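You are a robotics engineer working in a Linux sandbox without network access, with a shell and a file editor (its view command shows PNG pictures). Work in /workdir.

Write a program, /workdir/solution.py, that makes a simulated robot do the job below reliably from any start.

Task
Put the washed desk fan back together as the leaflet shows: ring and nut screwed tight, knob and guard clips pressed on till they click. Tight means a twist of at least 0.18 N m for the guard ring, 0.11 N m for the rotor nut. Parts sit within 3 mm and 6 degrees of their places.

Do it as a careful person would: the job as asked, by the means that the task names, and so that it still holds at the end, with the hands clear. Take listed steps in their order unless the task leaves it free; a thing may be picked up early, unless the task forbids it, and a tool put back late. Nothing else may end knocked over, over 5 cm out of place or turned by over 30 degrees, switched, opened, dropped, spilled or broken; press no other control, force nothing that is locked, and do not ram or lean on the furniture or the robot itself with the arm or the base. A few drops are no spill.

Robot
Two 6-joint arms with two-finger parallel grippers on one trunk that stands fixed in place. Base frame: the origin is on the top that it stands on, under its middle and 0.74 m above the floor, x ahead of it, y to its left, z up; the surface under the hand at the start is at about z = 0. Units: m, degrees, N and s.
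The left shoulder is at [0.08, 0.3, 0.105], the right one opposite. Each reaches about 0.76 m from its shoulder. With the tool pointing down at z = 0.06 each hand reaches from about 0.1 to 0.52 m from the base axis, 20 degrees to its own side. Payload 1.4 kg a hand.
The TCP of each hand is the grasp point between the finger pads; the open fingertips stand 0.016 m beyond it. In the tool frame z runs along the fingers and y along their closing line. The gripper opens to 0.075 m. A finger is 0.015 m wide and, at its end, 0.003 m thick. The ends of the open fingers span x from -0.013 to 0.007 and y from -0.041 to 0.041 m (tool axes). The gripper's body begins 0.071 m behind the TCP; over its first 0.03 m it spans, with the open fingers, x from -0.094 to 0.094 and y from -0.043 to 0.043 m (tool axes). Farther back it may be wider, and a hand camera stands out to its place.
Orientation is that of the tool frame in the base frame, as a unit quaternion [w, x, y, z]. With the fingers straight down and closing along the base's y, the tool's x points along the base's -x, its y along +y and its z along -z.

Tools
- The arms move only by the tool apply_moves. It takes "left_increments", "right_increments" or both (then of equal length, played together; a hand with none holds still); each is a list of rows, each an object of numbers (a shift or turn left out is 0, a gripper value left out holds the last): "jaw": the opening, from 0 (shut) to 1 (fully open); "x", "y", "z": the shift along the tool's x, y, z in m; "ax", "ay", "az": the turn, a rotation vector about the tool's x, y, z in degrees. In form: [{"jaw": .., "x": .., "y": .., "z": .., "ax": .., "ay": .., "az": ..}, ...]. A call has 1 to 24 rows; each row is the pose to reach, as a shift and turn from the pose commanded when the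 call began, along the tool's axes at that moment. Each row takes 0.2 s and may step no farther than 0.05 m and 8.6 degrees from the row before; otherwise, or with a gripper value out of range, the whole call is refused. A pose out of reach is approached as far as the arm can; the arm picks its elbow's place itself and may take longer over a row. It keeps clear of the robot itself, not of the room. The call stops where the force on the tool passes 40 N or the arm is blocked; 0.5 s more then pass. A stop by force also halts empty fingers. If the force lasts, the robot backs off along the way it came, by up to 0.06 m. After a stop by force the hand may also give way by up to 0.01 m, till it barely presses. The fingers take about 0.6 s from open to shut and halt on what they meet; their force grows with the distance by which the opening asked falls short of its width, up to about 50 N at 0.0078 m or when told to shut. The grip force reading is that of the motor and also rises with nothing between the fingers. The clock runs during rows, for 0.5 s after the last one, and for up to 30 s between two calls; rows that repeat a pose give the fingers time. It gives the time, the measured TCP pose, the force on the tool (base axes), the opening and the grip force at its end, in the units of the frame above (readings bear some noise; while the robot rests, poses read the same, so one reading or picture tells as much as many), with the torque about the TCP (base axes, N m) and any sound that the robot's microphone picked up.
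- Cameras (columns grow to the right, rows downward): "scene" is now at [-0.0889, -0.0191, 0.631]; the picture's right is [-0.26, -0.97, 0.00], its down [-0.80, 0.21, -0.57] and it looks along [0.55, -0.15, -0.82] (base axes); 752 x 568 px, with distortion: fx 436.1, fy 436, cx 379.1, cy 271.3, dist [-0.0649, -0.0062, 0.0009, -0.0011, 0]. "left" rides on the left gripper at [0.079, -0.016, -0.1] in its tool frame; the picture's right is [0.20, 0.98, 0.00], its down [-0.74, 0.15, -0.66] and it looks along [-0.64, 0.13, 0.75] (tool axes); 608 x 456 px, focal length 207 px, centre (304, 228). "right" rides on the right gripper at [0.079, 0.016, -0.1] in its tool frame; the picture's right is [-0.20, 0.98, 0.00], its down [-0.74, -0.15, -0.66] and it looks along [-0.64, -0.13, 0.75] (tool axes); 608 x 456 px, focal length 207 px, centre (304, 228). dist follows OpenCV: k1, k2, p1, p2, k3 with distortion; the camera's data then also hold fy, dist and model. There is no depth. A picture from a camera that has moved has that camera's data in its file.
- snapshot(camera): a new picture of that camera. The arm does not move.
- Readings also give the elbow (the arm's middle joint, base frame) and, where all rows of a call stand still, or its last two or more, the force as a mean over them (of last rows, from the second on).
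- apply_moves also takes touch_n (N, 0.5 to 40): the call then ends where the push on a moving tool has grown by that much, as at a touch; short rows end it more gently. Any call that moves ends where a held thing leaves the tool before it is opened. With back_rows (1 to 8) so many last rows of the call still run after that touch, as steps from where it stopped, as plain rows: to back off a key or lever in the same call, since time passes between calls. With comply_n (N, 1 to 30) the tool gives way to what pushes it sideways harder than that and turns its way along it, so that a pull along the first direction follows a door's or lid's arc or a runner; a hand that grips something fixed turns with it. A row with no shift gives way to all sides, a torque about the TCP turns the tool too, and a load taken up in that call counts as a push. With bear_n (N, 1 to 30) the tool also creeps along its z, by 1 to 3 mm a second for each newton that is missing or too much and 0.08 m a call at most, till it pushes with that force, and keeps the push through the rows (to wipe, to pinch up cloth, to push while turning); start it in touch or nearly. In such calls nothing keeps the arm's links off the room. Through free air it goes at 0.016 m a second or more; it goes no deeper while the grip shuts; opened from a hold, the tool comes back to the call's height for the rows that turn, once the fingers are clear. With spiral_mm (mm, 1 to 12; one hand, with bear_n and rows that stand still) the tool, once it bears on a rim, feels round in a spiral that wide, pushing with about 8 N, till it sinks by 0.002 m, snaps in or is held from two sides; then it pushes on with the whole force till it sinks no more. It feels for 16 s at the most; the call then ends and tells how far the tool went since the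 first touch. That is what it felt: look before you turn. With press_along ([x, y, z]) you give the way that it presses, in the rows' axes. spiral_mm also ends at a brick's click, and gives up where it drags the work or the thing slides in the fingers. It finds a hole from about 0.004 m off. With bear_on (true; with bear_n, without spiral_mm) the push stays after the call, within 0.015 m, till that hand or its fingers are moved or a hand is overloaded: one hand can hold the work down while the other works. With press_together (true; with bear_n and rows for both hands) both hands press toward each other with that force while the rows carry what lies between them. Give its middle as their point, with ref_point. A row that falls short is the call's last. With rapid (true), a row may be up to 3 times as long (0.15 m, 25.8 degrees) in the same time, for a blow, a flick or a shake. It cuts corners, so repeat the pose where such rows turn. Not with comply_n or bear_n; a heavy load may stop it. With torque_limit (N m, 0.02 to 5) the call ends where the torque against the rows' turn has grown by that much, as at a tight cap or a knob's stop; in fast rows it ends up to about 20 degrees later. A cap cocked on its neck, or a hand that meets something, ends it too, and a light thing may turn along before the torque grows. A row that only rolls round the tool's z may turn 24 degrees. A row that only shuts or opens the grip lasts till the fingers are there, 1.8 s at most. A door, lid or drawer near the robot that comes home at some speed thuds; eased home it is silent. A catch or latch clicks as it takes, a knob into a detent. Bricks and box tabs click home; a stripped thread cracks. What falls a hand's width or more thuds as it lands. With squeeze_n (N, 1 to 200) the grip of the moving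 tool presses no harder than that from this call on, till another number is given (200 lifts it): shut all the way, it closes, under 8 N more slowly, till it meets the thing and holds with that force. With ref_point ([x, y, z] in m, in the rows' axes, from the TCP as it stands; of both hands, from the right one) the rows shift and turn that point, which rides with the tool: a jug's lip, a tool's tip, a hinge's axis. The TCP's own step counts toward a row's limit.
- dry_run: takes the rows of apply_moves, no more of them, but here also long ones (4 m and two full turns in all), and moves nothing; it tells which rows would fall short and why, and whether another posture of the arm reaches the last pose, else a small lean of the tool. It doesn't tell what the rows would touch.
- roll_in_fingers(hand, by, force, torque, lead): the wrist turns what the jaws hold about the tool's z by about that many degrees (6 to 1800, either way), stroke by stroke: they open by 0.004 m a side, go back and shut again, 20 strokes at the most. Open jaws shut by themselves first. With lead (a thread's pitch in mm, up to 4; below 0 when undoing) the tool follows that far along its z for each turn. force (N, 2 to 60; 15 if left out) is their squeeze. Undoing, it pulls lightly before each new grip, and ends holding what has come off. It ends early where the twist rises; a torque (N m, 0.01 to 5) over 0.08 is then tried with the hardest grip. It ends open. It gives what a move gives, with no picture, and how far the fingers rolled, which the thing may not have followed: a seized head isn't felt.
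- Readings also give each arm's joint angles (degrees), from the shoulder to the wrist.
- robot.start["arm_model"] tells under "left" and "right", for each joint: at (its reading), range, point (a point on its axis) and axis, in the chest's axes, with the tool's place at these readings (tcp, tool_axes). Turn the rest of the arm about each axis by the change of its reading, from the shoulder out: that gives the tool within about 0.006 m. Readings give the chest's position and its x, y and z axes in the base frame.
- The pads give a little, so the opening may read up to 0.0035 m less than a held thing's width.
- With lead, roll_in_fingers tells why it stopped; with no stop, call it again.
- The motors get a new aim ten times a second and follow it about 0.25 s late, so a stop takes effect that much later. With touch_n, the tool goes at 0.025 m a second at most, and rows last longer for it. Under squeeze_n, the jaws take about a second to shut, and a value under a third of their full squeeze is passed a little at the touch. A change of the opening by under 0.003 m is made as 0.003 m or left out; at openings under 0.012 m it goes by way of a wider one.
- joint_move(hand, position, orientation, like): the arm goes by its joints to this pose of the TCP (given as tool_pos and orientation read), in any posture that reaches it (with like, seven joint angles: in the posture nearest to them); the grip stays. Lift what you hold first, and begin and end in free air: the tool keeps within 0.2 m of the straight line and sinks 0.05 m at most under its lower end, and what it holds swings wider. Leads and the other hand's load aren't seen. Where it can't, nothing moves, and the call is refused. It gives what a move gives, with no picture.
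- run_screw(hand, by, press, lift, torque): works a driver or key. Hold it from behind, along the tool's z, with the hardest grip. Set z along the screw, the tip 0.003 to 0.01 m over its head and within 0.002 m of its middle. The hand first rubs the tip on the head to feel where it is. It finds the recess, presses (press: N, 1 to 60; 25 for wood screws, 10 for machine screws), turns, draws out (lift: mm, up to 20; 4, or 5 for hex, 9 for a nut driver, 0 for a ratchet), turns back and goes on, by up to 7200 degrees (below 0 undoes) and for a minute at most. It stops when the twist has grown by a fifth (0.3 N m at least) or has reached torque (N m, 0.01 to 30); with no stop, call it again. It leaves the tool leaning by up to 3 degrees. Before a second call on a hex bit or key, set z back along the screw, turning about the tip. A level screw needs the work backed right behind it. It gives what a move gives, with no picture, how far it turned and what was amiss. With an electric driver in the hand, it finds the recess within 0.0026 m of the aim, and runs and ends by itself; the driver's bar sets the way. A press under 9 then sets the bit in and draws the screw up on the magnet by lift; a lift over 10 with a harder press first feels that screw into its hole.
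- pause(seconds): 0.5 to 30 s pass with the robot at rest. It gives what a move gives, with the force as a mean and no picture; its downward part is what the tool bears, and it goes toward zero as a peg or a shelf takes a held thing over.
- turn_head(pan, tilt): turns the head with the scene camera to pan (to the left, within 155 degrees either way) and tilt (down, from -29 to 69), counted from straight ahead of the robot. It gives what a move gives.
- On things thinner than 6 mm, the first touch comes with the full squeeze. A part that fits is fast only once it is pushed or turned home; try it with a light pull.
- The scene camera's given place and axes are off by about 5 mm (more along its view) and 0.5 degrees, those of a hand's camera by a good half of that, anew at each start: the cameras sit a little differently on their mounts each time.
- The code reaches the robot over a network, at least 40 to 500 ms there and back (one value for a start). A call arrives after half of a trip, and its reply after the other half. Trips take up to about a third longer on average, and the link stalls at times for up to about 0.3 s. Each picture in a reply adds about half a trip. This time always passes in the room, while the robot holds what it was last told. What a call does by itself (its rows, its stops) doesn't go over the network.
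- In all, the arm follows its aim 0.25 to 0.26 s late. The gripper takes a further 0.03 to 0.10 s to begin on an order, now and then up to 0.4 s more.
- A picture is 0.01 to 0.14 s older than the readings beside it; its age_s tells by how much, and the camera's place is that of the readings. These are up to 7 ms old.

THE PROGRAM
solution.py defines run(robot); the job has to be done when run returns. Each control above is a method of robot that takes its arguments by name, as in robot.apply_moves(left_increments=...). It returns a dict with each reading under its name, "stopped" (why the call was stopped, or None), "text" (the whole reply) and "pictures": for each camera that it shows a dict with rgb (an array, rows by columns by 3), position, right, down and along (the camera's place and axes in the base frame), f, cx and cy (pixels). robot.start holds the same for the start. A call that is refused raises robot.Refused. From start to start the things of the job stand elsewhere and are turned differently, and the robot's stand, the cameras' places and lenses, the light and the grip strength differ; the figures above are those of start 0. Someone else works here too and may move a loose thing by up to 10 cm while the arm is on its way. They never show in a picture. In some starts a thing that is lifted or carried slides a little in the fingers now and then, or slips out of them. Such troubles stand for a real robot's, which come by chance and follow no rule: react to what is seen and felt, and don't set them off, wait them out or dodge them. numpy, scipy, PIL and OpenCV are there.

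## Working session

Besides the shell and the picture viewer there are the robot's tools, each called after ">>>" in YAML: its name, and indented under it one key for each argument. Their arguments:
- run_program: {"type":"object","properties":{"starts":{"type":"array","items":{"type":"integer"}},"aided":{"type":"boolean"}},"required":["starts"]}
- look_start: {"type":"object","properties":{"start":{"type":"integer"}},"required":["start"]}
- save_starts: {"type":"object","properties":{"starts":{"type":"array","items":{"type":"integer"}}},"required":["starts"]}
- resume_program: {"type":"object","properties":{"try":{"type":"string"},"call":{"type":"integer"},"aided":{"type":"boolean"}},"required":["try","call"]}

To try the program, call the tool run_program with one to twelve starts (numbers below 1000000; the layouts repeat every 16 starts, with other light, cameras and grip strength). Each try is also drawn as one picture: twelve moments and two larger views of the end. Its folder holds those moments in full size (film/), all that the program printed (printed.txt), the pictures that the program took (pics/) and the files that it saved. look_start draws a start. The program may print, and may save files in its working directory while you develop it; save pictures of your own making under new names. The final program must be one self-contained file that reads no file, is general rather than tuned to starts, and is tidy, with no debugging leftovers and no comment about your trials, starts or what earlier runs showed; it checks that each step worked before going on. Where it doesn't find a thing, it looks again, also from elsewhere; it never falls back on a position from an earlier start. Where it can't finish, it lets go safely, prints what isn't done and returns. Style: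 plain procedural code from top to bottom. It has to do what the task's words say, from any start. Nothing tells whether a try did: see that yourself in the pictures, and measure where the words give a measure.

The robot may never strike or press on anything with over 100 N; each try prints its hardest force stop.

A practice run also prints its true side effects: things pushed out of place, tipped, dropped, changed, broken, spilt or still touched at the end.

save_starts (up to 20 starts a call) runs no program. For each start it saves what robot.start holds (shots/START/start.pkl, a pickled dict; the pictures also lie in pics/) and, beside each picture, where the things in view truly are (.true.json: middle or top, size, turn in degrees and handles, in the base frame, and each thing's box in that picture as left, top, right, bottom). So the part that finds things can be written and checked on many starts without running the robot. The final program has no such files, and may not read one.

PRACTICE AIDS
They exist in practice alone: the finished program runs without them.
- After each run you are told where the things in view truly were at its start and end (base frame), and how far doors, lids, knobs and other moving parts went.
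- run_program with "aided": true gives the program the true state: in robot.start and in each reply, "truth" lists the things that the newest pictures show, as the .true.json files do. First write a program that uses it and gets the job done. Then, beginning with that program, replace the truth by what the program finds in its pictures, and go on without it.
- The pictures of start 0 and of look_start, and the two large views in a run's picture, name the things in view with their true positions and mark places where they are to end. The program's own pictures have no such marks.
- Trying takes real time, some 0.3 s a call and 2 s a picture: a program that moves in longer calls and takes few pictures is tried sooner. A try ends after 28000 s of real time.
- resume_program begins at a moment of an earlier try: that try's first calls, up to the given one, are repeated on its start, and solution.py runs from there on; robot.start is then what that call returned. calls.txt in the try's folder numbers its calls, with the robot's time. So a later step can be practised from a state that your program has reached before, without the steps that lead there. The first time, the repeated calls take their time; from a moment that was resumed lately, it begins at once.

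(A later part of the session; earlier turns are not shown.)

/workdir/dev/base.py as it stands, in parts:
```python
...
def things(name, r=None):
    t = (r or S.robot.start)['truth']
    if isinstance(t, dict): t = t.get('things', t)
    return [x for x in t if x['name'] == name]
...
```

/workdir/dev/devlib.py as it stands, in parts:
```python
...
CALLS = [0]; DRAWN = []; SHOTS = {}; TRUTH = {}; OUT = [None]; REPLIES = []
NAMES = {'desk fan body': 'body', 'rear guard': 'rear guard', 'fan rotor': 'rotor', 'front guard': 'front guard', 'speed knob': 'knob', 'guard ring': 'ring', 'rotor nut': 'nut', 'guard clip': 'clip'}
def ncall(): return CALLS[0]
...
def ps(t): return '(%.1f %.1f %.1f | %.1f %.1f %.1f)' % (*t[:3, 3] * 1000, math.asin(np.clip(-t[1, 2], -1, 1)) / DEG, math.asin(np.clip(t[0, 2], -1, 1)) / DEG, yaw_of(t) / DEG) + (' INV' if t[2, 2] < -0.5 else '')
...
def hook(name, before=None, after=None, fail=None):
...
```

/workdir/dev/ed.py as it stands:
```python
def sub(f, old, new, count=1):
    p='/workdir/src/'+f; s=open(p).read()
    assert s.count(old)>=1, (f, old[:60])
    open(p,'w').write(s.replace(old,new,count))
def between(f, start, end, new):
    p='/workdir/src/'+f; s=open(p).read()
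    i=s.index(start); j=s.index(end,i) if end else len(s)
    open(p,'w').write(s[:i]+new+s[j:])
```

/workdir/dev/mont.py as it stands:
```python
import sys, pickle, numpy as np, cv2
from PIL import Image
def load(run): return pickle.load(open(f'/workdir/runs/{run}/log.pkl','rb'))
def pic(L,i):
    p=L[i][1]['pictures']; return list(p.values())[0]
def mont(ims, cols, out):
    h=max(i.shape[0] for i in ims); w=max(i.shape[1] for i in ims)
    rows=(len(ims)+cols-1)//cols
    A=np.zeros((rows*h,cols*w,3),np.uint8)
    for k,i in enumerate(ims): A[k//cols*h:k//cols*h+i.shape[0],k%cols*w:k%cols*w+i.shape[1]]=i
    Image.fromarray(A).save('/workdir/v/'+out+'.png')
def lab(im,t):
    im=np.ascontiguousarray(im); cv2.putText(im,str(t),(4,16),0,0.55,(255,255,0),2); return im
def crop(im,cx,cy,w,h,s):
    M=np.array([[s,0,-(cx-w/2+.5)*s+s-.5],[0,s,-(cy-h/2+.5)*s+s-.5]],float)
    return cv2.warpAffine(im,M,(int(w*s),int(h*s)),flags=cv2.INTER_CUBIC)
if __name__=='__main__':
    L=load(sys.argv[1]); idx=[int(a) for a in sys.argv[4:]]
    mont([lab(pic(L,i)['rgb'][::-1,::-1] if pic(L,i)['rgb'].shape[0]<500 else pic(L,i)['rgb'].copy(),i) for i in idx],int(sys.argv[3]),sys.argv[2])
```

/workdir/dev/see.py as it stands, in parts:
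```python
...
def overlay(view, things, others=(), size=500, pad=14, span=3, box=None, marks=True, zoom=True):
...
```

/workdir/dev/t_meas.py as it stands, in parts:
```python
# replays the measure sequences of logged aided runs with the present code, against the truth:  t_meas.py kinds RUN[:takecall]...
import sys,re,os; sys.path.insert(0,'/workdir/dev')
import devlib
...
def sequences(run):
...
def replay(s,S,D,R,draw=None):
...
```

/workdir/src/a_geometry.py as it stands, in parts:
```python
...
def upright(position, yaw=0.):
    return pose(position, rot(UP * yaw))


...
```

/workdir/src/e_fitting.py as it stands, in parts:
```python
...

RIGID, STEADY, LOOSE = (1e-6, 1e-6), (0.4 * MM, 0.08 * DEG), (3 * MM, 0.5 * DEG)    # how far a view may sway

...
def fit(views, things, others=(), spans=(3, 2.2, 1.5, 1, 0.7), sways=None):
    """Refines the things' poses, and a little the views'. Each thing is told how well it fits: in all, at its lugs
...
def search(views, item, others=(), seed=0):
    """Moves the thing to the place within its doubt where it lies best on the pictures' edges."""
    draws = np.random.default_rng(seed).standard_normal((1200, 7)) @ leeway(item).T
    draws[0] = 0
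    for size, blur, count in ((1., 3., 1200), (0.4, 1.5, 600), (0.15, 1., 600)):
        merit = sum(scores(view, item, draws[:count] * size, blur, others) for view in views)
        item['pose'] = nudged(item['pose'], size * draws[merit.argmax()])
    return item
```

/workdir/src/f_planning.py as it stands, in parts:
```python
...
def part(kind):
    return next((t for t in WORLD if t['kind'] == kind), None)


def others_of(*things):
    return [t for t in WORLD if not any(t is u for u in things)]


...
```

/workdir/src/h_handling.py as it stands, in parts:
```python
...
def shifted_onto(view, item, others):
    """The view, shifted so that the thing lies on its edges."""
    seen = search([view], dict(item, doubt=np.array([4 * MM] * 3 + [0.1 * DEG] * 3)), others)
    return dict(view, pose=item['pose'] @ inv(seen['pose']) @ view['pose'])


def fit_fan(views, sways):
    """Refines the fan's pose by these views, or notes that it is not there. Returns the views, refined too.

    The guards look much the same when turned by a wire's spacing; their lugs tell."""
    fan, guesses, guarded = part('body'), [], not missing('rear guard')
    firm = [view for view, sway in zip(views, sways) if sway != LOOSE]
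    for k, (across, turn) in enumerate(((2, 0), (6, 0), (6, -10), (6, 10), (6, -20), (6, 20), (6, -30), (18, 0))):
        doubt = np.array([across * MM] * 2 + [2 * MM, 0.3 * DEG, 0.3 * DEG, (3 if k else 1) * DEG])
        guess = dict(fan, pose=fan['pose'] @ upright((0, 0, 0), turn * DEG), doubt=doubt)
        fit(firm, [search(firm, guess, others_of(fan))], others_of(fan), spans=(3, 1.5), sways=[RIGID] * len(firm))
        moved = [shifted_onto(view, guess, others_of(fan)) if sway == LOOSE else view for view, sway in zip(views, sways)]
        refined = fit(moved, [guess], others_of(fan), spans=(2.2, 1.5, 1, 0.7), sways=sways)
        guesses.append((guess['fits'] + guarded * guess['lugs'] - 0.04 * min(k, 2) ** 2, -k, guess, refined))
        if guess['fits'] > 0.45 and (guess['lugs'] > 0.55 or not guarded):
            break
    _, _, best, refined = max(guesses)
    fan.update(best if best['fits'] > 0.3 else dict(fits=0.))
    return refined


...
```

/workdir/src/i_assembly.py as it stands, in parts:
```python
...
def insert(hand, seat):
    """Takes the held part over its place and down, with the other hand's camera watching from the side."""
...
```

```bash
cd /workdir && export OMP_NUM_THREADS=1 OPENBLAS_NUM_THREADS=1
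K=knob,rear,ring,rotor,nut,front
(python dev/t_meas.py $K 045_156 045_157 045_158 > /tmp/a.txt 2>&1 & python dev/t_meas.py $K 045_159 045_167 045_170 > /tmp/b.txt 2>&1; wait); cat /tmp/a.txt /tmp/b.txt | sort -k3,3 | cut -c5-
```

```text
156  547 front n 3 lost 0 | err mean -0.4  0.1 -0.2 max 0.8 sd 0.4 tilt  0 (old max 0.8 sd 0.4) | f 0.59 w 0.52/0.54 (old 0.54) fan 0.60 l 0.69 | 1.8s
157  549 front n 6 lost 0 | err mean -0.6 -0.7  0.2 max 1.5 sd 0.5 tilt  1 (old max 1.5 sd 0.6) | f 0.61 w 0.68/0.69 (old 0.70) fan 0.56 l 0.67 | 0.6s
158  648 front n 3 lost 0 | err mean -0.0 -0.2  0.2 max 0.6 sd 0.4 tilt  1 (old max 1.0 sd 0.6) | f 0.48 w 0.36/0.63 (old 0.63) fan 0.51 l 0.54 | 1.7s
159  517 front n 2 lost 0 | err mean  0.2  0.9  0.5 max 1.2 sd 0.4 tilt  0 (old max 1.2 sd 0.2) | f 0.57 w 0.50/0.52 (old 0.50) fan 0.55 l 0.60 | 2.7s
159  590 front n 3 lost 0 | err mean -0.3  1.0 -0.4 max 3.2 sd 1.6 tilt  0 (old max 1.0 sd 0.6) | f 0.48 w 0.61/0.63 (old 0.61) fan 0.49 l 0.56 | 1.0s
167  554 front n 3 lost 0 | err mean -0.4  0.4  0.6 max 1.1 sd 0.5 tilt  1 (old max 1.2 sd 0.5) | f 0.62 w 0.65/0.68 (old 0.69) fan 0.55 l 0.67 | 0.6s
170  548 front n 3 lost 0 | err mean  0.4  0.4  0.3 max 1.1 sd 0.6 tilt  1 (old max 1.1 sd 0.5) | f 0.59 w 0.51/0.54 (old 0.54) fan 0.57 l 0.65 | 1.0s
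156  135 knob  n 4 lost 0 | err mean  1.1 -1.6  1.3 max 3.4 sd 0.9 tilt  1 (old max 3.0 sd 0.6) | f 0.81 w 0.62/0.71 (old 0.56) fan 0.66 l 0.47 | 0.7s
157   93 knob  n 3 lost 0 | err mean  0.5  0.4  0.1 max 1.0 sd 0.6 tilt  2 (old max 1.0 sd 0.7) | f 0.82 w 0.71/0.73 (old 0.70) fan 0.78 l 0.86 | 0.5s
158   93 knob  n 4 lost 0 | err mean  2.1 -0.5  0.7 max 2.9 sd 1.2 tilt  1 (old max 3.4 sd 1.8) | f 0.72 w 0.30/0.68 (old 0.59) fan 0.52 l 0.47 | 0.8s
159  102 knob  n 3 lost 0 | err mean -0.1  0.3 -0.0 max 1.5 sd 1.0 tilt  0 (old max 1.6 sd 1.0) | f 0.88 w 0.81/0.82 (old 0.81) fan 0.70 l 0.60 | 0.4s
167   95 knob  n 4 lost 0 | err mean  1.4 -0.2  0.8 max 2.5 sd 1.2 tilt  0 (old max 2.4 sd 0.3) | f 0.79 w 0.48/0.71 (old 0.78) fan 0.59 l 0.61 | 0.5s
170   97 knob  n 7 lost 0 | err mean  0.8  1.8  1.1 max 2.9 sd 0.6 tilt  1 (old max 2.9 sd 0.6) | f 0.85 w 0.62/0.76 (old 0.80) fan 0.71 l 0.64 | 0.5s
156  382 nut   n 5 lost 0 | err mean -0.7 -0.7  0.2 max 1.5 sd 0.6 tilt  4 (old max 1.4 sd 0.6) | f 0.81 w 0.83/0.93 (old 0.97) fan 0.82 l 0.86 | 0.5s
157  383 nut   n 4 lost 0 | err mean -0.2  0.3  0.1 max 0.9 sd 0.6 tilt  2 (old max 0.9 sd 0.6) | f 0.89 w 0.84/0.86 (old 0.86) fan 0.75 l 0.82 | 0.5s
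158  481 nut   n 4 lost 0 | err mean -0.2 -0.8  0.2 max 1.0 sd 0.3 tilt  2 (old max 1.0 sd 0.3) | f 0.91 w 0.90/0.95 (old 0.90) fan 0.79 l 0.85 | 0.5s
159  336 nut   n 5 lost 0 | err mean -0.5  0.1  0.2 max 1.2 sd 0.6 tilt  2 (old max 1.4 sd 0.8) | f 0.87 w 0.89/0.97 (old 0.90) fan 0.80 l 0.93 | 0.5s
167  389 nut   n 4 lost 0 | err mean -0.1  0.3  0.2 max 1.0 sd 0.5 tilt  2 (old max 1.0 sd 0.5) | f 0.81 w 0.75/0.91 (old 0.90) fan 0.80 l 0.86 | 0.5s
170  365 nut   n 7 lost 0 | err mean  0.6 -0.1  0.1 max 0.9 sd 0.4 tilt  1 (old max 1.0 sd 0.4) | f 0.84 w 0.83/0.92 (old 0.92) fan 0.74 l 0.79 | 0.6s
156  183 rear  n 8 lost 0 | err mean -0.1  0.5  0.2 max 1.1 sd 0.5 tilt  0 (old max 1.0 sd 0.5) | f 0.59 w 0.47/0.52 (old 0.50) fan 0.60 l 0.35 | 1.0s
157  136 rear  n11 lost 0 | err mean  0.3  0.0  0.0 max 1.1 sd 0.6 tilt  1 (old max 0.9 sd 0.5) | f 0.59 w 0.45/0.58 (old 0.58) fan 0.57 l 0.35 | 0.9s
158  140 rear  n11 lost 0 | err mean  0.2 -0.1 -0.4 max 1.5 sd 1.0 tilt  1 (old max 5.8 sd 1.1) | f 0.54 w 0.37/0.50 (old 0.39) fan 0.54 l 0.24 | 1.3s
158  263 rear  n 7 lost 0 | err mean  0.4 -0.6 -0.0 max 1.5 sd 0.7 tilt  1 (old max 1.2 sd 0.6) | f 0.57 w 0.41/0.49 (old 0.46) fan 0.57 l 0.24 | 1.4s
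159  143 rear  n 8 lost 0 | err mean -0.3 -0.6  0.1 max 1.1 sd 0.6 tilt  1 (old max 1.1 sd 0.6) | f 0.63 w 0.46/0.57 (old 0.56) fan 0.62 l 0.88 | 0.7s
167  140 rear  n12 lost 0 | err mean -0.2 -0.3 -0.2 max 1.2 sd 0.6 tilt  1 (old max 7.4 sd 3.3) | f 0.49 w 0.48/0.60 (old 0.49) fan 0.71 l 0.93 | 1.0s
170  149 rear  n10 lost 0 | err mean -1.0 -0.8  1.6 max 11.3 sd 3.3 tilt  1 (old max 8.7 sd 2.8) | f 0.46 w 0.24/0.46 (old 0.45) fan 0.61 l 0.33 | 1.7s
156  241 ring  n 5 lost 0 | err mean  0.6 -0.1  0.2 max 1.0 sd 0.4 tilt  1 (old max 1.0 sd 0.4) | f 0.77 w 0.71/0.79 (old 0.76) fan 0.73 l 0.86 | 0.5s
157  229 ring  n 5 lost 0 | err mean  0.4  0.3  0.1 max 1.0 sd 0.4 tilt  2 (old max 1.1 sd 0.5) | f 0.76 w 0.48/0.79 (old 0.76) fan 0.67 l 0.81 | 0.7s
158  309 ring  n 5 lost 0 | err mean  0.3 -0.7 -0.2 max 1.5 sd 0.7 tilt  2 (old max 2.2 sd 0.9) | f 0.75 w 0.69/0.84 (old 0.85) fan 0.67 l 0.73 | 0.5s
159  203 ring  n 5 lost 0 | err mean -0.9  0.3  0.2 max 1.4 sd 0.5 tilt  1 (old max 1.4 sd 0.5) | f 0.74 w 0.66/0.75 (old 0.75) fan 0.68 l 0.78 | 0.6s
167  218 ring  n 6 lost 0 | err mean -0.5 -0.5 -0.4 max 1.3 sd 0.8 tilt  1 (old max 1.4 sd 0.7) | f 0.79 w 0.69/0.78 (old 0.82) fan 0.72 l 0.78 | 0.5s
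170  224 ring  n 5 lost 0 | err mean -0.1 -0.5 -0.1 max 1.4 sd 0.7 tilt  1 (old max 1.4 sd 0.7) | f 0.78 w 0.63/0.69 (old 0.68) fan 0.67 l 0.70 | 0.9s
156  343 rotor n 4 lost 0 | err mean -0.7 -0.4 -0.0 max 1.2 sd 0.4 tilt  0 (old max 1.3 sd 0.4) | f 0.66 w 0.61/0.67 (old 0.67) fan 0.78 l 0.85 | 0.5s
157  334 rotor n 5 lost 0 | err mean  0.3  0.8 -0.4 max 1.3 sd 0.5 tilt  1 (old max 1.3 sd 0.4) | f 0.57 w 0.58/0.63 (old 0.65) fan 0.71 l 0.76 | 0.5s
158  449 rotor n 3 lost 0 | err mean -0.3  0.1  0.2 max 0.8 sd 0.5 tilt  1 (old max 0.5 sd 0.5) | f 0.60 w 0.56/0.66 (old 0.62) fan 0.75 l 0.84 | 0.6s
159  299 rotor n 3 lost 0 | err mean -0.9 -0.7 -0.3 max 1.4 sd 0.4 tilt  1 (old max 1.3 sd 0.4) | f 0.65 w 0.65/0.68 (old 0.68) fan 0.77 l 0.87 | 0.5s
167  332 rotor n 6 lost 0 | err mean -0.8  1.3 -0.1 max 2.0 sd 0.4 tilt  1 (old max 1.9 sd 0.4) | f 0.60 w 0.60/0.63 (old 0.61) fan 0.75 l 0.82 | 0.7s
170  330 rotor n 3 lost 0 | err mean  0.6  0.1 -0.1 max 1.0 sd 0.5 tilt  1 (old max 1.0 sd 0.5) | f 0.61 w 0.55/0.56 (old 0.55) fan 0.79 l 0.84 | 0.5s
```

```bash
cd /workdir && V=1 DRAW=400 N=3 COLS=3 python dev/t_meas.py rear 045_170 045_167 | cut -c1-120 | head -22
```

```text
045_170  149 rear  n10 lost 0 | err mean -1.0 -0.8  1.6 max 11.3 sd 3.3 tilt  1 (old max 8.7 sd 2.8) | f 0.46 w 0.24/0.4
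    156 [-1.1 -0.6  1.1] tilt 0 f 0.57 w 0.44 fan 0.81 l 0.35
    162 [-1.3 -1.   1. ] tilt -1 f 0.58 w 0.46 fan 0.81 l 0.35
    164 [-1.4 -1.   1.1] tilt -1 f 0.58 w 0.47 fan 0.80 l 0.35
    171 [-0.6  0.1  0.5] tilt -1 f 0.56 w 0.43 fan 0.76 l 0.35
    176 [-0.9 -0.2  0.1] tilt 0 f 0.55 w 0.43 fan 0.71 l 0.35
    182 [-0.8 -2.9 10.9] tilt -0 f 0.46 w 0.24 fan 0.61 l 0.33
    189 [-1.4 -1.4  0.4] tilt 0 f 0.56 w 0.47 fan 0.70 l 0.35
    195 [-1.  -0.6  0.6] tilt -0 f 0.56 w 0.45 fan 0.73 l 0.35
    202 [-0.8 -0.3  0.5] tilt 0 f 0.58 w 0.52 fan 0.72 l 0.35
    205 [-0.7  0.2 -0.3] tilt 0 f 0.59 w 0.54 fan 0.67 l 0.38
045_167  140 rear  n12 lost 0 | err mean -0.2 -0.3 -0.2 max 1.2 sd 0.6 tilt  1 (old max 7.4 sd 3.3) | f 0.49 w 0.48/0.60
    146 [-0.7  0.  -0.4] tilt -1 f 0.59 w 0.50 fan 0.81 l 1.00
    150 [-0.3 -0.5  0.3] tilt 0 f 0.60 w 0.51 fan 0.82 l 0.97
    152 [-0.3 -0.3  0.1] tilt 0 f 0.60 w 0.48 fan 0.82 l 1.00
    159 [-0.1 -1.1 -0.4] tilt 0 f 0.49 w 0.56 fan 0.71 l 1.00
    164 [ 0.1 -0.3 -0.1] tilt 1 f 0.64 w 0.60 fan 0.71 l 0.95
    169 [ 0.4 -0.8  0.2] tilt 1 f 0.65 w 0.62 fan 0.74 l 1.00
    173 [ 0.2 -0.  -0.1] tilt -0 f 0.66 w 0.63 fan 0.76 l 0.98
    175 [ 0.3  0.1 -0.2] tilt -0 f 0.65 w 0.62 fan 0.76 l 0.93
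    182 [-0.8  0.  -0.4] tilt -0 f 0.66 w 0.61 fan 0.76 l 0.93
    188 [-0.7 -0.5 -0.4] tilt -0 f 0.65 w 0.61 fan 0.73 l 0.95
```

View /workdir/v/a.png

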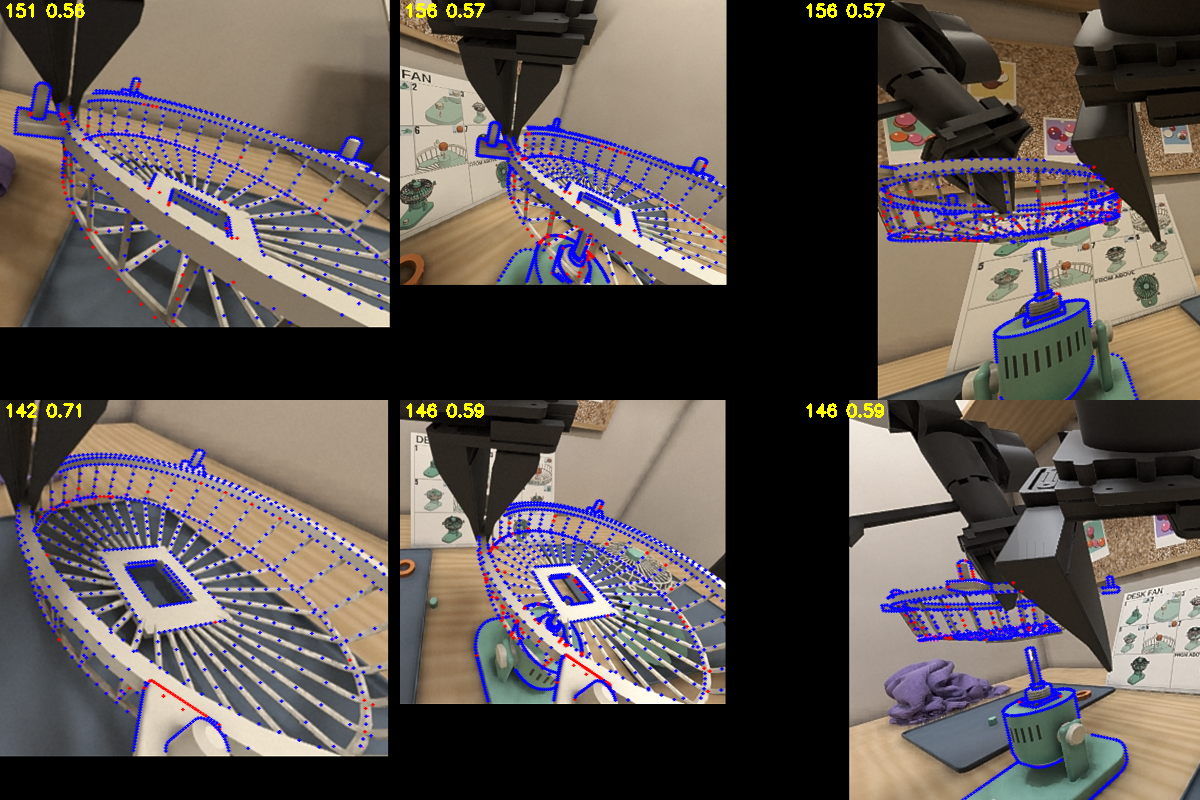

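```bash
cd /workdir && cat > /tmp/q2.py <<'E'
import sys; sys.path.insert(0,'/workdir/dev')
import t_meas, devlib, see
from devlib import *
run='045_170'; S,D,R=see.load(run); s=[s for s in t_meas.sequences(run) if s['kind']=='rear guard'][0]
s['loads']=s['loads'][:8]
def show(vs,views,things,*a,**k):
    if views[0]['i']>=181: print(views[0]['i'],len(views),things[0]['kind'],ps(things[0]['pose']),'f%.2f w%.2f'%(things[0]['fits'],things[0]['last']), (gap(views[-1]['pose'],vs[-1]['pose'])[:3]*1e3).round(1),(gap(S[views[-1]['i']]['pose'],vs[-1]['pose'])[:3]*1e3).round(1))
devlib.hook('fit',after=show)
res,ims=t_meas.replay(s,S,D,R,400)
import mont; mont.mont(ims[-4:],4,'a')
E
python /tmp/q2.py
```

```text
181 1 body (342.8 -126.4 -9.7 | -0.2 0.4 -165.4) f0.46 w0.46 [0. 0. 0.] [0. 0. 0.]
181 2 body (342.7 -126.6 -9.8 | -0.2 0.4 -166.5) f0.61 w0.82 [ 1.2 -0.6  0.9] [-1.6 -3.9 -7. ]
181 2 rear guard (344.0 -126.9 126.3 | -0.8 -0.2 12.5) f0.45 w0.24 [ 0.1 -0.1 -0. ] [-1.5 -4.  -7. ]
181 2 rear guard (344.4 -127.6 126.0 | -0.9 -0.1 12.2) f0.45 w0.24 [-0.1  0.2  0.1] [-1.7 -3.7 -6.9]
181 2 rear guard (344.1 -127.3 126.1 | -0.9 -0.1 12.5) f0.46 w0.23 [-0.   0.1  0.2] [-1.7 -3.7 -6.8]
181 2 rear guard (344.0 -126.9 126.3 | -0.8 -0.2 12.6) f0.45 w0.24 [ 0.1 -0.   0. ] [-1.5 -3.9 -7. ]
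181 2 rear guard (344.1 -127.0 126.2 | -0.8 -0.1 12.5) f0.46 w0.24 [ 0.  -0.   0.2] [-1.6 -3.9 -6.8]
181 2 rear guard (346.0 -131.4 122.1 | -4.2 -0.9 11.6) f0.37 w0.35 [-0.1 -0.   0.2] [-1.8 -3.9 -6.7]
188 1 body (343.4 -126.6 -0.8 | -0.2 0.4 -166.2) f0.53 w0.53 [ 0. -0. -0.] [ 0. -0. -0.]
188 2 body (343.4 -126.8 -0.8 | -0.2 0.4 -166.5) f0.70 w0.85 [2.6 0.1 0.2] [-1.5 -4.9  0.6]
188 2 rear guard (342.7 -123.4 118.4 | 0.1 0.4 12.9) f0.53 w0.38 [-0.2 -0.1  0.3] [-1.8 -4.9  0.9]
188 2 rear guard (342.8 -124.0 118.2 | 0.1 0.5 12.8) f0.56 w0.47 [-0.   0.8  0.4] [-1.6 -4.1  1.1]
188 2 rear guard (343.0 -123.9 118.2 | 0.1 0.5 12.6) f0.55 w0.44 [-0.1  0.4  0.5] [-1.7 -4.5  1.1]
188 2 rear guard (342.9 -124.0 118.2 | 0.1 0.5 12.7) f0.56 w0.46 [-0.   0.6  0.5] [-1.6 -4.2  1.1]
188 2 rear guard (342.8 -123.9 118.2 | 0.1 0.4 12.8) f0.55 w0.43 [-0.1  0.5  0.5] [-1.7 -4.3  1.1]
188 2 rear guard (343.0 -123.9 118.2 | 0.1 0.5 12.6) f0.54 w0.42 [-0.1  0.4  0.5] [-1.7 -4.5  1.1]
```

View /workdir/v/a.png

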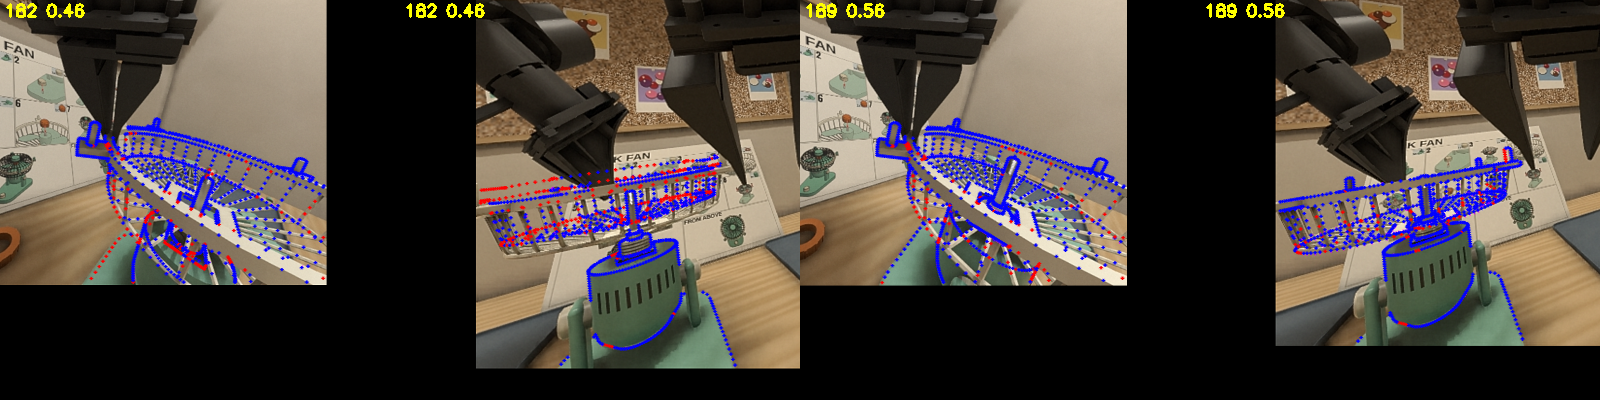

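```bash
cd /workdir && cat > /tmp/e3.py <<'E'
import sys; sys.path.insert(0,'/workdir/dev')
from ed import *
between('h_handling.py', "    for k, (across, turn) in enumerate(((2, 0)", "    _, _, best, refined", '''    for k, (across, turn) in enumerate(((2, 0), (3, 0), (6, 0), (6, -10), (6, 10), (6, -20), (6, 20), (6, -30), (18, 0))):
        doubt = np.array([across * MM] * 2 + [2 * MM, 0.3 * DEG, 0.3 * DEG, min(3, across / 2) * DEG])
        guess = dict(fan, pose=fan['pose'] @ upright((0, 0, 0), turn * DEG), doubt=doubt)
        if k:
            search(firm, guess, others_of(fan))
        fit(firm, [guess], others_of(fan), spans=(3, 2.2, 1.5), sways=[RIGID] * len(firm))
        moved = [shifted_onto(view, guess, others_of(fan)) if sway == LOOSE else view for view, sway in zip(views, sways)]
        refined = fit(moved, [guess], others_of(fan), spans=(2.2, 1.5, 1, 0.7), sways=sways)
        guesses.append((guess['fits'] + guarded * guess['lugs'] - 0.016 * min(k, 3) ** 2, -k, guess, refined))
        if k and max(guesses)[0] > (1. if guarded else 0.45):
            break
''')
sub('e_fitting.py', "standard_normal((1200, 7)) @", "standard_normal((1200, 7)).clip(-2.2, 2.2) @")
E
python /tmp/e3.py; export OMP_NUM_THREADS=1 OPENBLAS_NUM_THREADS=1
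K=knob,rear,front,clip
(python dev/t_meas.py $K 045_156 045_157 045_158 > /tmp/a.txt 2>&1 & python dev/t_meas.py $K 045_159 045_167 045_170 > /tmp/b.txt 2>&1; wait); cat /tmp/a.txt /tmp/b.txt | sort -k3,3 | cut -c5- | sed 's/err mean//; s/(old[^)]*)//g'
```

```text
159 1190 []
159 985 []
157  696 clip  n 3 lost 0 |   0.8  2.2  0.1 max 2.5 sd 0.3 tilt  1  | f 0.80 w 0.72/0.81  fan 0.72 l 0.69 | 0.9s
157  739 clip  n 3 lost 0 |  -1.5 -0.3 -0.1 max 1.8 sd 0.5 tilt  1  | f 0.76 w 0.84/0.96  fan 0.65 l 0.66 | 0.6s
157  779 clip  n16 lost 0 |  -1.5  1.5  0.1 max 3.1 sd 0.6 tilt  3  | f 0.59 w 0.43/0.85  fan 0.61 l 0.63 | 1.1s
157  955 clip  n 3 lost 0 |  -1.3  0.4 -0.0 max 1.8 sd 0.5 tilt  1  | f 0.77 w 0.92/0.92  fan 0.64 l 0.65 | 1.0s
158  688 clip  n 3 lost 0 |   0.0 -1.1 -0.1 max 1.4 sd 0.5 tilt  2  | f 0.78 w 0.80/0.85  fan 0.72 l 0.69 | 0.8s
158  726 clip  n 6 lost 0 |   0.5 -0.2 -0.1 max 1.0 sd 0.6 tilt  8  | f 0.51 w 0.39/0.48  fan 0.62 l 0.70 | 1.8s
158  787 clip  n 5 lost 0 |  -0.6 -1.9  0.4 max 2.5 sd 0.4 tilt  1  | f 0.80 w 0.61/0.68  fan 0.71 l 0.75 | 1.0s
158  842 clip  n 3 lost 0 |  -0.7 -0.7 -0.3 max 1.8 sd 0.7 tilt  1  | f 0.72 w 0.77/0.80  fan 0.67 l 0.54 | 0.7s
159  626 clip  n 4 lost 0 |   0.5  0.9  0.0 max 1.4 sd 0.5 tilt  1  | f 0.80 w 0.90/0.97  fan 0.63 l 0.74 | 0.9s
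159  671 clip  n 3 lost 0 |  -1.2  0.8 -0.4 max 1.6 sd 0.4 tilt  0  | f 0.86 w 0.85/0.90  fan 0.71 l 0.70 | 0.9s
159  711 clip  n10 lost 0 |   0.5 -0.6  1.3 max 3.8 sd 1.4 tilt  9  | f 0.51 w 0.39/0.82  fan 0.60 l 0.66 | 1.5s
159  836 clip  n 4 lost 0 |  -0.6  1.0 -0.6 max 2.2 sd 0.6 tilt  4  | f 0.83 w 0.58/0.77  fan 0.61 l 0.53 | 1.2s
159  916 clip  n 1 lost 0 |  -0.4  0.9 -0.4 max 1.1 sd 0.0 tilt  1  | f 0.90 w 0.77/0.77  fan 0.66 l 0.64 | 1.6s
159 1046 clip  n 3 lost 0 |  -0.3  0.4 -0.0 max 1.0 sd 0.5 tilt  0  | f 0.97 w 0.59/0.74  fan 0.62 l 0.65 | 1.0s
159 1124 clip  n 1 lost 0 |   0.1  1.3 -0.7 max 1.5 sd 0.0 tilt  1  | f 0.81 w 0.65/0.65  fan 0.65 l 0.62 | 2.4s
167  592 clip  n 4 lost 0 |  -0.7  0.1 -0.1 max 1.2 sd 0.4 tilt  2  | f 0.90 w 0.83/0.94  fan 0.71 l 0.77 | 0.9s
167  637 clip  n 5 lost 0 |  -1.6  0.1 -0.8 max 5.9 sd 2.4 tilt 12  | f 0.73 w 0.45/0.69  fan 0.66 l 0.73 | 1.4s
167  688 clip  n 4 lost 0 |   0.3  0.5  0.1 max 1.0 sd 0.6 tilt  2  | f 0.82 w 0.83/0.86  fan 0.65 l 0.59 | 0.8s
167  759 clip  n 4 lost 0 |  -1.3  0.8 -0.4 max 1.9 sd 0.6 tilt  0  | f 0.82 w 0.74/0.88  fan 0.73 l 0.43 | 0.7s
170  585 clip  n 3 lost 0 |   2.0  0.9  0.1 max 2.7 sd 0.4 tilt  1  | f 0.77 w 1.00/1.00  fan 0.66 l 0.76 | 0.9s
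170  619 clip  n 5 lost 0 |   1.5  0.3  0.1 max 2.0 sd 0.6 tilt  1  | f 0.79 w 0.58/0.97  fan 0.62 l 0.65 | 1.1s
170  713 clip  n 4 lost 0 |   1.5  0.6 -0.2 max 2.0 sd 0.5 tilt  1  | f 0.85 w 0.96/0.97  fan 0.63 l 0.63 | 0.9s
170  806 clip  n 5 lost 0 |   0.8  0.5 -0.7 max 1.9 sd 0.7 tilt  1  | f 0.73 w 0.60/1.00  fan 0.62 l 0.64 | 0.9s
156  547 front n 3 lost 0 |  -0.4  0.1 -0.2 max 0.8 sd 0.4 tilt  0  | f 0.59 w 0.52/0.54  fan 0.59 l 0.71 | 1.5s
157  549 front n 6 lost 0 |  -0.6 -0.7  0.2 max 1.5 sd 0.5 tilt  1  | f 0.61 w 0.68/0.69  fan 0.58 l 0.67 | 0.7s
158  648 front n 3 lost 0 |  -0.2 -0.1  0.5 max 0.8 sd 0.5 tilt  1  | f 0.53 w 0.45/0.66  fan 0.48 l 0.52 | 1.2s
159  517 front n 2 lost 0 |   0.0  0.6  0.7 max 1.0 sd 0.2 tilt  0  | f 0.58 w 0.53/0.53  fan 0.56 l 0.59 | 2.7s
159  590 front n 3 lost 0 |  -0.1  0.8 -0.6 max 2.9 sd 1.5 tilt  0  | f 0.47 w 0.61/0.61  fan 0.47 l 0.55 | 1.3s
167  554 front n 3 lost 0 |  -0.6  0.4  0.6 max 1.3 sd 0.5 tilt  1  | f 0.62 w 0.65/0.73  fan 0.55 l 0.66 | 0.8s
170  548 front n 3 lost 0 |   0.3  0.3  0.3 max 0.9 sd 0.5 tilt  1  | f 0.58 w 0.52/0.54  fan 0.56 l 0.66 | 1.2s
156  135 knob  n 4 lost 0 |   1.0 -1.4  1.0 max 3.4 sd 1.1 tilt  1  | f 0.83 w 0.64/0.81  fan 0.67 l 0.47 | 0.8s
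157   93 knob  n 3 lost 0 |   0.4  0.3  0.3 max 0.9 sd 0.6 tilt  1  | f 0.84 w 0.69/0.70  fan 0.77 l 0.84 | 0.7s
158   93 knob  n 4 lost 0 |   2.9 -0.2  1.2 max 3.8 sd 0.9 tilt  1  | f 0.74 w 0.36/0.63  fan 0.56 l 0.50 | 1.1s
159  102 knob  n 3 lost 0 |  -0.2  0.3  0.2 max 1.5 sd 0.9 tilt  0  | f 0.90 w 0.77/0.83  fan 0.72 l 0.70 | 0.6s
167   95 knob  n 4 lost 0 |   1.7 -0.9  0.9 max 2.5 sd 0.6 tilt  2  | f 0.73 w 0.50/0.77  fan 0.66 l 0.68 | 0.8s
170   97 knob  n 7 lost 0 |   0.6  1.9  1.1 max 3.3 sd 0.7 tilt  1  | f 0.85 w 0.58/0.89  fan 0.72 l 0.69 | 0.6s
156  183 rear  n 8 lost 0 |   0.1  0.3  0.3 max 0.9 sd 0.4 tilt  1  | f 0.59 w 0.44/0.50  fan 0.64 l 0.35 | 1.4s
157  136 rear  n11 lost 0 |   0.3  0.1  0.1 max 1.0 sd 0.6 tilt  1  | f 0.58 w 0.45/0.62  fan 0.58 l 0.35 | 1.1s
158  140 rear  n11 lost 0 |   0.5 -0.5  0.1 max 1.4 sd 0.8 tilt  1  | f 0.59 w 0.45/0.57  fan 0.55 l 0.46 | 1.1s
158  263 rear  n 7 lost 0 |   0.3 -0.7  0.1 max 1.4 sd 0.8 tilt  1  | f 0.57 w 0.44/0.49  fan 0.57 l 0.24 | 1.6s
159  143 rear  n 8 lost 0 |  -0.3 -0.6  0.1 max 1.1 sd 0.8 tilt  1  | f 0.63 w 0.46/0.57  fan 0.64 l 0.89 | 1.0s
167  140 rear  n12 lost 0 |  -0.1 -0.3 -0.1 max 1.0 sd 0.6 tilt  1  | f 0.60 w 0.49/0.61  fan 0.71 l 0.90 | 0.9s
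170  149 rear  n10 lost 0 |  -0.9 -0.4  0.6 max 1.9 sd 0.7 tilt  1  | f 0.54 w 0.43/0.45  fan 0.67 l 0.35 | 1.9s
```

```bash
cd /workdir && WIDE=1 DRAW=390 N=5 COLS=4 python - <<'E'
import sys,os; sys.path.insert(0,'/workdir/dev')
import t_meas, devlib, see, mont
from devlib import *
out=[]
for run in ('045_158','045_170'):
    S,D,R=see.load(run); s=[s for s in t_meas.sequences(run) if s['kind']=='knob'][0]; s['loads']=s['loads'][:3]
    res,ims=t_meas.replay(s,S,D,R,390); out+=ims[-2:]
    out+=[see.overlay(v,[ARM[s['hand']]['load'],part('body')],[],390) for v in devlib.LAST[0]]
    print([r[1].round(1) for r in res])
mont.mont(out,4,'a')
E
```

```text
[array([2.5, 0.4, 1.7]), array([3. , 0.5, 1.2])]
[array([1.1, 1.9, 0.6]), array([1. , 2.5, 1.9])]
```

View /workdir/v/a.png

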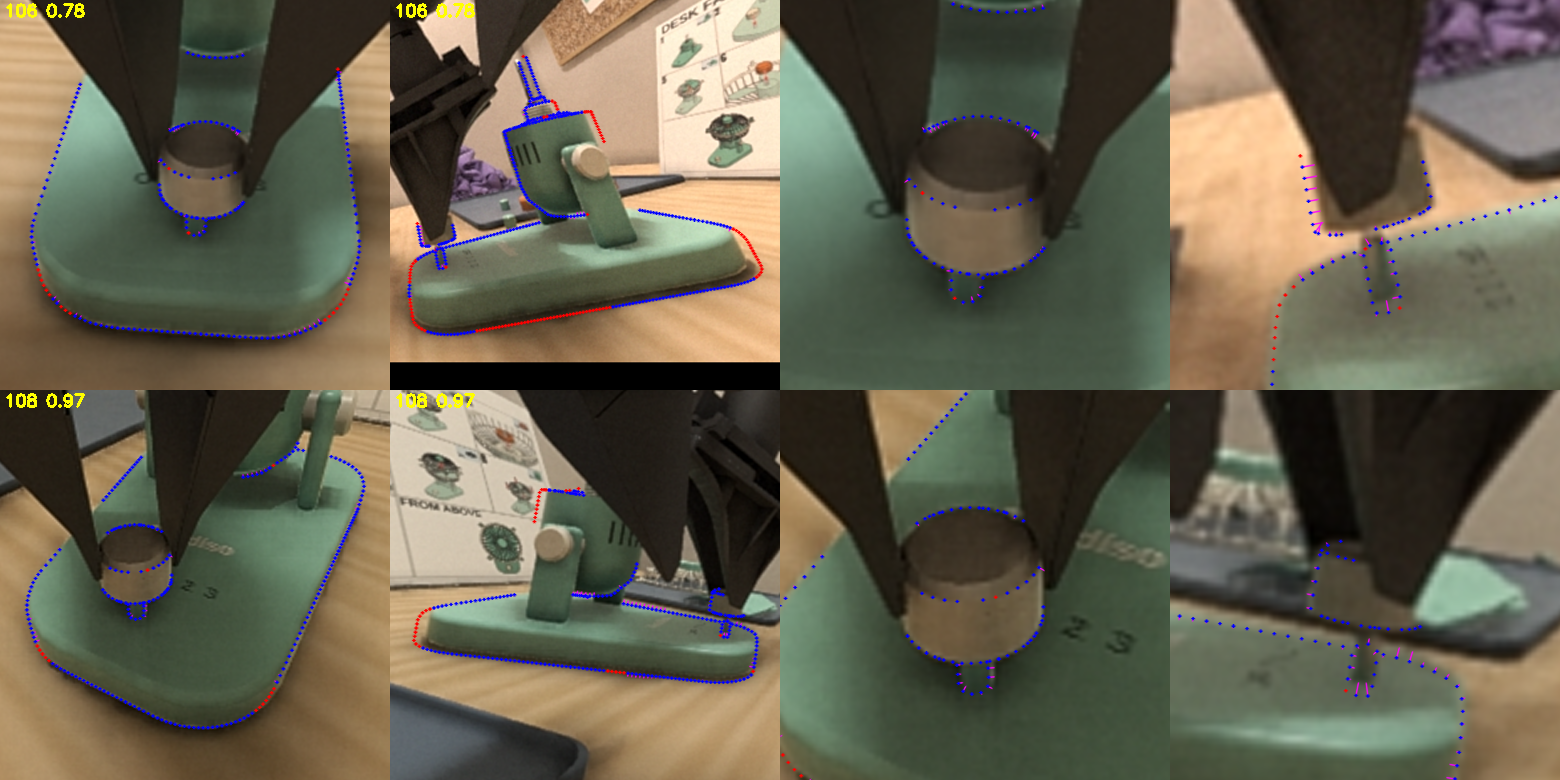

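```bash
cd /workdir && export OMP_NUM_THREADS=1 OPENBLAS_NUM_THREADS=1
rm -rf /tmp/srcA /tmp/srcB; cp -r src /tmp/srcA; cp -r src /tmp/srcB
sed -i 's/spans=(2.2, 1.5, 1, 0.7), sways=sways)/spans=(6, 4.5, 3, 2.2, 1.5, 1, 0.7), sways=sways)/' /tmp/srcA/h_handling.py /tmp/srcB/h_handling.py
sed -i 's/(3 \* MM, 0.5 \* DEG)    # how/(4 * MM, 1 * DEG)    # how/' /tmp/srcB/e_fitting.py
K=knob; R="045_156 045_157 045_158 045_159 045_167 045_170"
(FAN_SRC=/tmp/srcA python dev/t_meas.py $K $R > /tmp/a.txt 2>&1 & FAN_SRC=/tmp/srcB python dev/t_meas.py $K $R > /tmp/b.txt 2>&1; wait); cat /tmp/a.txt /tmp/b.txt | cut -c5- | sed 's/err mean//; s/(old[^)]*)//g'
```

```text
156  135 knob  n 4 lost 0 |   1.0 -1.5  1.2 max 3.2 sd 0.9 tilt  1  | f 0.81 w 0.61/0.67  fan 0.65 l 0.46 | 1.0s
157   93 knob  n 3 lost 0 |   0.5  0.3  0.2 max 1.0 sd 0.7 tilt  1  | f 0.85 w 0.69/0.69  fan 0.76 l 0.86 | 0.8s
158   93 knob  n 4 lost 0 |   3.0 -0.2  1.3 max 3.8 sd 0.8 tilt  2  | f 0.80 w 0.53/0.66  fan 0.61 l 0.55 | 1.0s
159  102 knob  n 3 lost 0 |  -0.3  0.5  0.2 max 1.3 sd 0.8 tilt  0  | f 0.90 w 0.81/0.87  fan 0.73 l 0.78 | 0.6s
167   95 knob  n 4 lost 0 |   0.9 -0.1  0.1 max 1.4 sd 0.4 tilt  0  | f 0.77 w 0.56/0.84  fan 0.72 l 0.73 | 0.8s
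170   97 knob  n 7 lost 0 |  -0.1  1.6  0.4 max 2.9 sd 1.0 tilt  1  | f 0.85 w 0.74/0.93  fan 0.72 l 0.67 | 0.6s
156  135 knob  n 4 lost 0 |   0.9 -1.3  0.9 max 3.5 sd 1.1 tilt  1  | f 0.80 w 0.55/0.74  fan 0.67 l 0.47 | 1.0s
157   93 knob  n 3 lost 0 |   0.4  0.4  0.2 max 0.9 sd 0.6 tilt  1  | f 0.89 w 0.79/0.84  fan 0.79 l 0.85 | 0.8s
158   93 knob  n 4 lost 0 |   2.8 -0.1  1.2 max 3.7 sd 1.0 tilt  1  | f 0.79 w 0.48/0.64  fan 0.61 l 0.56 | 1.2s
159  102 knob  n 3 lost 0 |  -0.4  0.5  0.4 max 1.2 sd 0.7 tilt  0  | f 0.89 w 0.81/0.81  fan 0.75 l 0.76 | 0.6s
167   95 knob  n 4 lost 0 |   0.9 -0.2  0.1 max 1.3 sd 0.5 tilt  0  | f 0.81 w 0.72/0.96  fan 0.74 l 0.70 | 0.6s
170   97 knob  n 7 lost 0 |   0.0  1.8  0.7 max 2.4 sd 0.6 tilt  1  | f 0.84 w 0.74/0.93  fan 0.73 l 0.71 | 0.6s
```

```bash
cd /workdir && export OMP_NUM_THREADS=1 OPENBLAS_NUM_THREADS=1
cp /tmp/srcB/e_fitting.py src/; sed -i 's/spans=(2.2, 1.5, 1, 0.7), sways=sways)/spans=(6, 4.5, 3, 2.2, 1.5, 1, 0.7)[3 * guarded:], sways=sways)/' src/h_handling.py
K=rear,front,clip,nut
(python dev/t_meas.py $K 045_156 045_157 045_158 > /tmp/a.txt 2>&1 & python dev/t_meas.py $K 045_159 045_167 045_170 > /tmp/b.txt 2>&1; wait); cat /tmp/a.txt /tmp/b.txt | sort -k3,3 | cut -c5- | sed 's/err mean//; s/(old[^)]*)//g' | awk '{print $1,$2,$3,$(NF-16),$(NF-15),$(NF-14),$(NF-13),$(NF-12),$(NF-11),$(NF-6),$(NF-4)}' 2>/dev/null | paste - - ; grep -c "lost 0" /tmp/a.txt /tmp/b.txt
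```

```text
/tmp/a.txt:18
/tmp/b.txt:25
```

```bash
cd /workdir && cat > dev/brief.py <<'E'
import sys,re
rows=[]
for l in sys.stdin:
    m=re.match(r'(\S+) +(\d+) (\S+) +n *(\d+) lost (\d+).*? max (\S+) sd (\S+) tilt +(\S+) .*?w (\S+) .*fan (\S+) l (\S+)',l)
    if m: rows.append((m[3],'%s:%s %s L%s max %s sd %s t%s w%s fan %s'%(m[1][4:],m[2],m[3],m[5],m[6],m[7],m[8],m[9],m[10])))
rows.sort()
for k in range(0,len(rows),2): print('  ||  '.join(r[1] for r in rows[k:k+2]))
E
cat /tmp/a.txt /tmp/b.txt | python dev/brief.py
```

```text
157:696 clip L0 max 2.5 sd 0.3 t1 w0.72/0.84 fan 0.72  ||  157:739 clip L0 max 1.8 sd 0.6 t1 w0.75/0.92 fan 0.67
157:779 clip L0 max 3.9 sd 0.9 t3 w0.51/0.83 fan 0.61  ||  157:955 clip L0 max 1.8 sd 0.5 t1 w0.92/0.92 fan 0.64
158:688 clip L0 max 1.4 sd 0.4 t2 w0.80/0.85 fan 0.73  ||  158:726 clip L0 max 2.3 sd 0.8 t7 w0.45/0.51 fan 0.62
158:787 clip L0 max 2.5 sd 0.4 t1 w0.63/0.68 fan 0.71  ||  158:842 clip L0 max 1.7 sd 0.7 t1 w0.77/0.77 fan 0.68
159:1046 clip L0 max 1.1 sd 0.5 t0 w0.56/0.74 fan 0.63  ||  159:1124 clip L0 max 1.6 sd 0.0 t1 w0.62/0.62 fan 0.65
159:626 clip L0 max 1.4 sd 0.5 t1 w0.93/0.98 fan 0.64  ||  159:671 clip L0 max 1.6 sd 0.4 t0 w0.82/0.90 fan 0.72
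159:711 clip L0 max 3.9 sd 1.4 t9 w0.43/0.83 fan 0.61  ||  159:836 clip L0 max 2.4 sd 0.7 t4 w0.53/0.77 fan 0.62
159:916 clip L0 max 1.1 sd 0.0 t1 w0.82/0.82 fan 0.66  ||  167:592 clip L0 max 1.2 sd 0.4 t2 w0.83/0.93 fan 0.71
167:637 clip L0 max 6.1 sd 2.5 t12 w0.45/0.74 fan 0.66  ||  167:688 clip L0 max 1.0 sd 0.6 t2 w0.77/0.85 fan 0.65
167:759 clip L0 max 2.0 sd 0.6 t0 w0.78/0.88 fan 0.73  ||  170:585 clip L0 max 2.6 sd 0.4 t1 w1.00/1.00 fan 0.66
170:619 clip L0 max 2.0 sd 0.9 t4 w0.64/0.97 fan 0.62  ||  170:713 clip L0 max 2.0 sd 0.5 t1 w0.97/0.99 fan 0.63
170:806 clip L0 max 1.9 sd 0.7 t1 w0.57/1.00 fan 0.61  ||  156:547 front L0 max 0.9 sd 0.4 t0 w0.52/0.53 fan 0.59
157:549 front L0 max 1.5 sd 0.5 t1 w0.69/0.69 fan 0.57  ||  158:648 front L0 max 0.7 sd 0.3 t1 w0.43/0.65 fan 0.50
159:517 front L0 max 1.1 sd 0.2 t0 w0.51/0.52 fan 0.56  ||  159:590 front L0 max 2.9 sd 1.5 t1 w0.60/0.61 fan 0.48
167:554 front L0 max 1.1 sd 0.5 t1 w0.66/0.68 fan 0.56  ||  170:548 front L0 max 0.9 sd 0.5 t1 w0.51/0.53 fan 0.56
156:382 nut L0 max 1.5 sd 0.6 t4 w0.83/0.96 fan 0.82  ||  157:383 nut L0 max 1.1 sd 0.6 t2 w0.81/0.84 fan 0.76
158:481 nut L0 max 0.9 sd 0.3 t2 w0.94/0.95 fan 0.79  ||  159:336 nut L0 max 1.2 sd 0.6 t2 w0.89/0.97 fan 0.80
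167:389 nut L0 max 1.0 sd 0.5 t2 w0.75/0.91 fan 0.80  ||  170:365 nut L0 max 0.8 sd 0.4 t1 w0.83/0.92 fan 0.74
156:183 rear L0 max 0.9 sd 0.4 t1 w0.46/0.48 fan 0.65  ||  157:136 rear L0 max 2.6 sd 1.0 t1 w0.32/0.62 fan 0.57
158:140 rear L0 max 1.2 sd 0.7 t1 w0.46/0.61 fan 0.58  ||  158:263 rear L0 max 1.6 sd 0.5 t0 w0.42/0.49 fan 0.58
159:143 rear L0 max 1.1 sd 0.8 t1 w0.46/0.55 fan 0.64  ||  167:140 rear L0 max 1.0 sd 0.6 t1 w0.47/0.59 fan 0.71
170:149 rear L0 max 1.8 sd 0.7 t1 w0.43/0.44 fan 0.66
```

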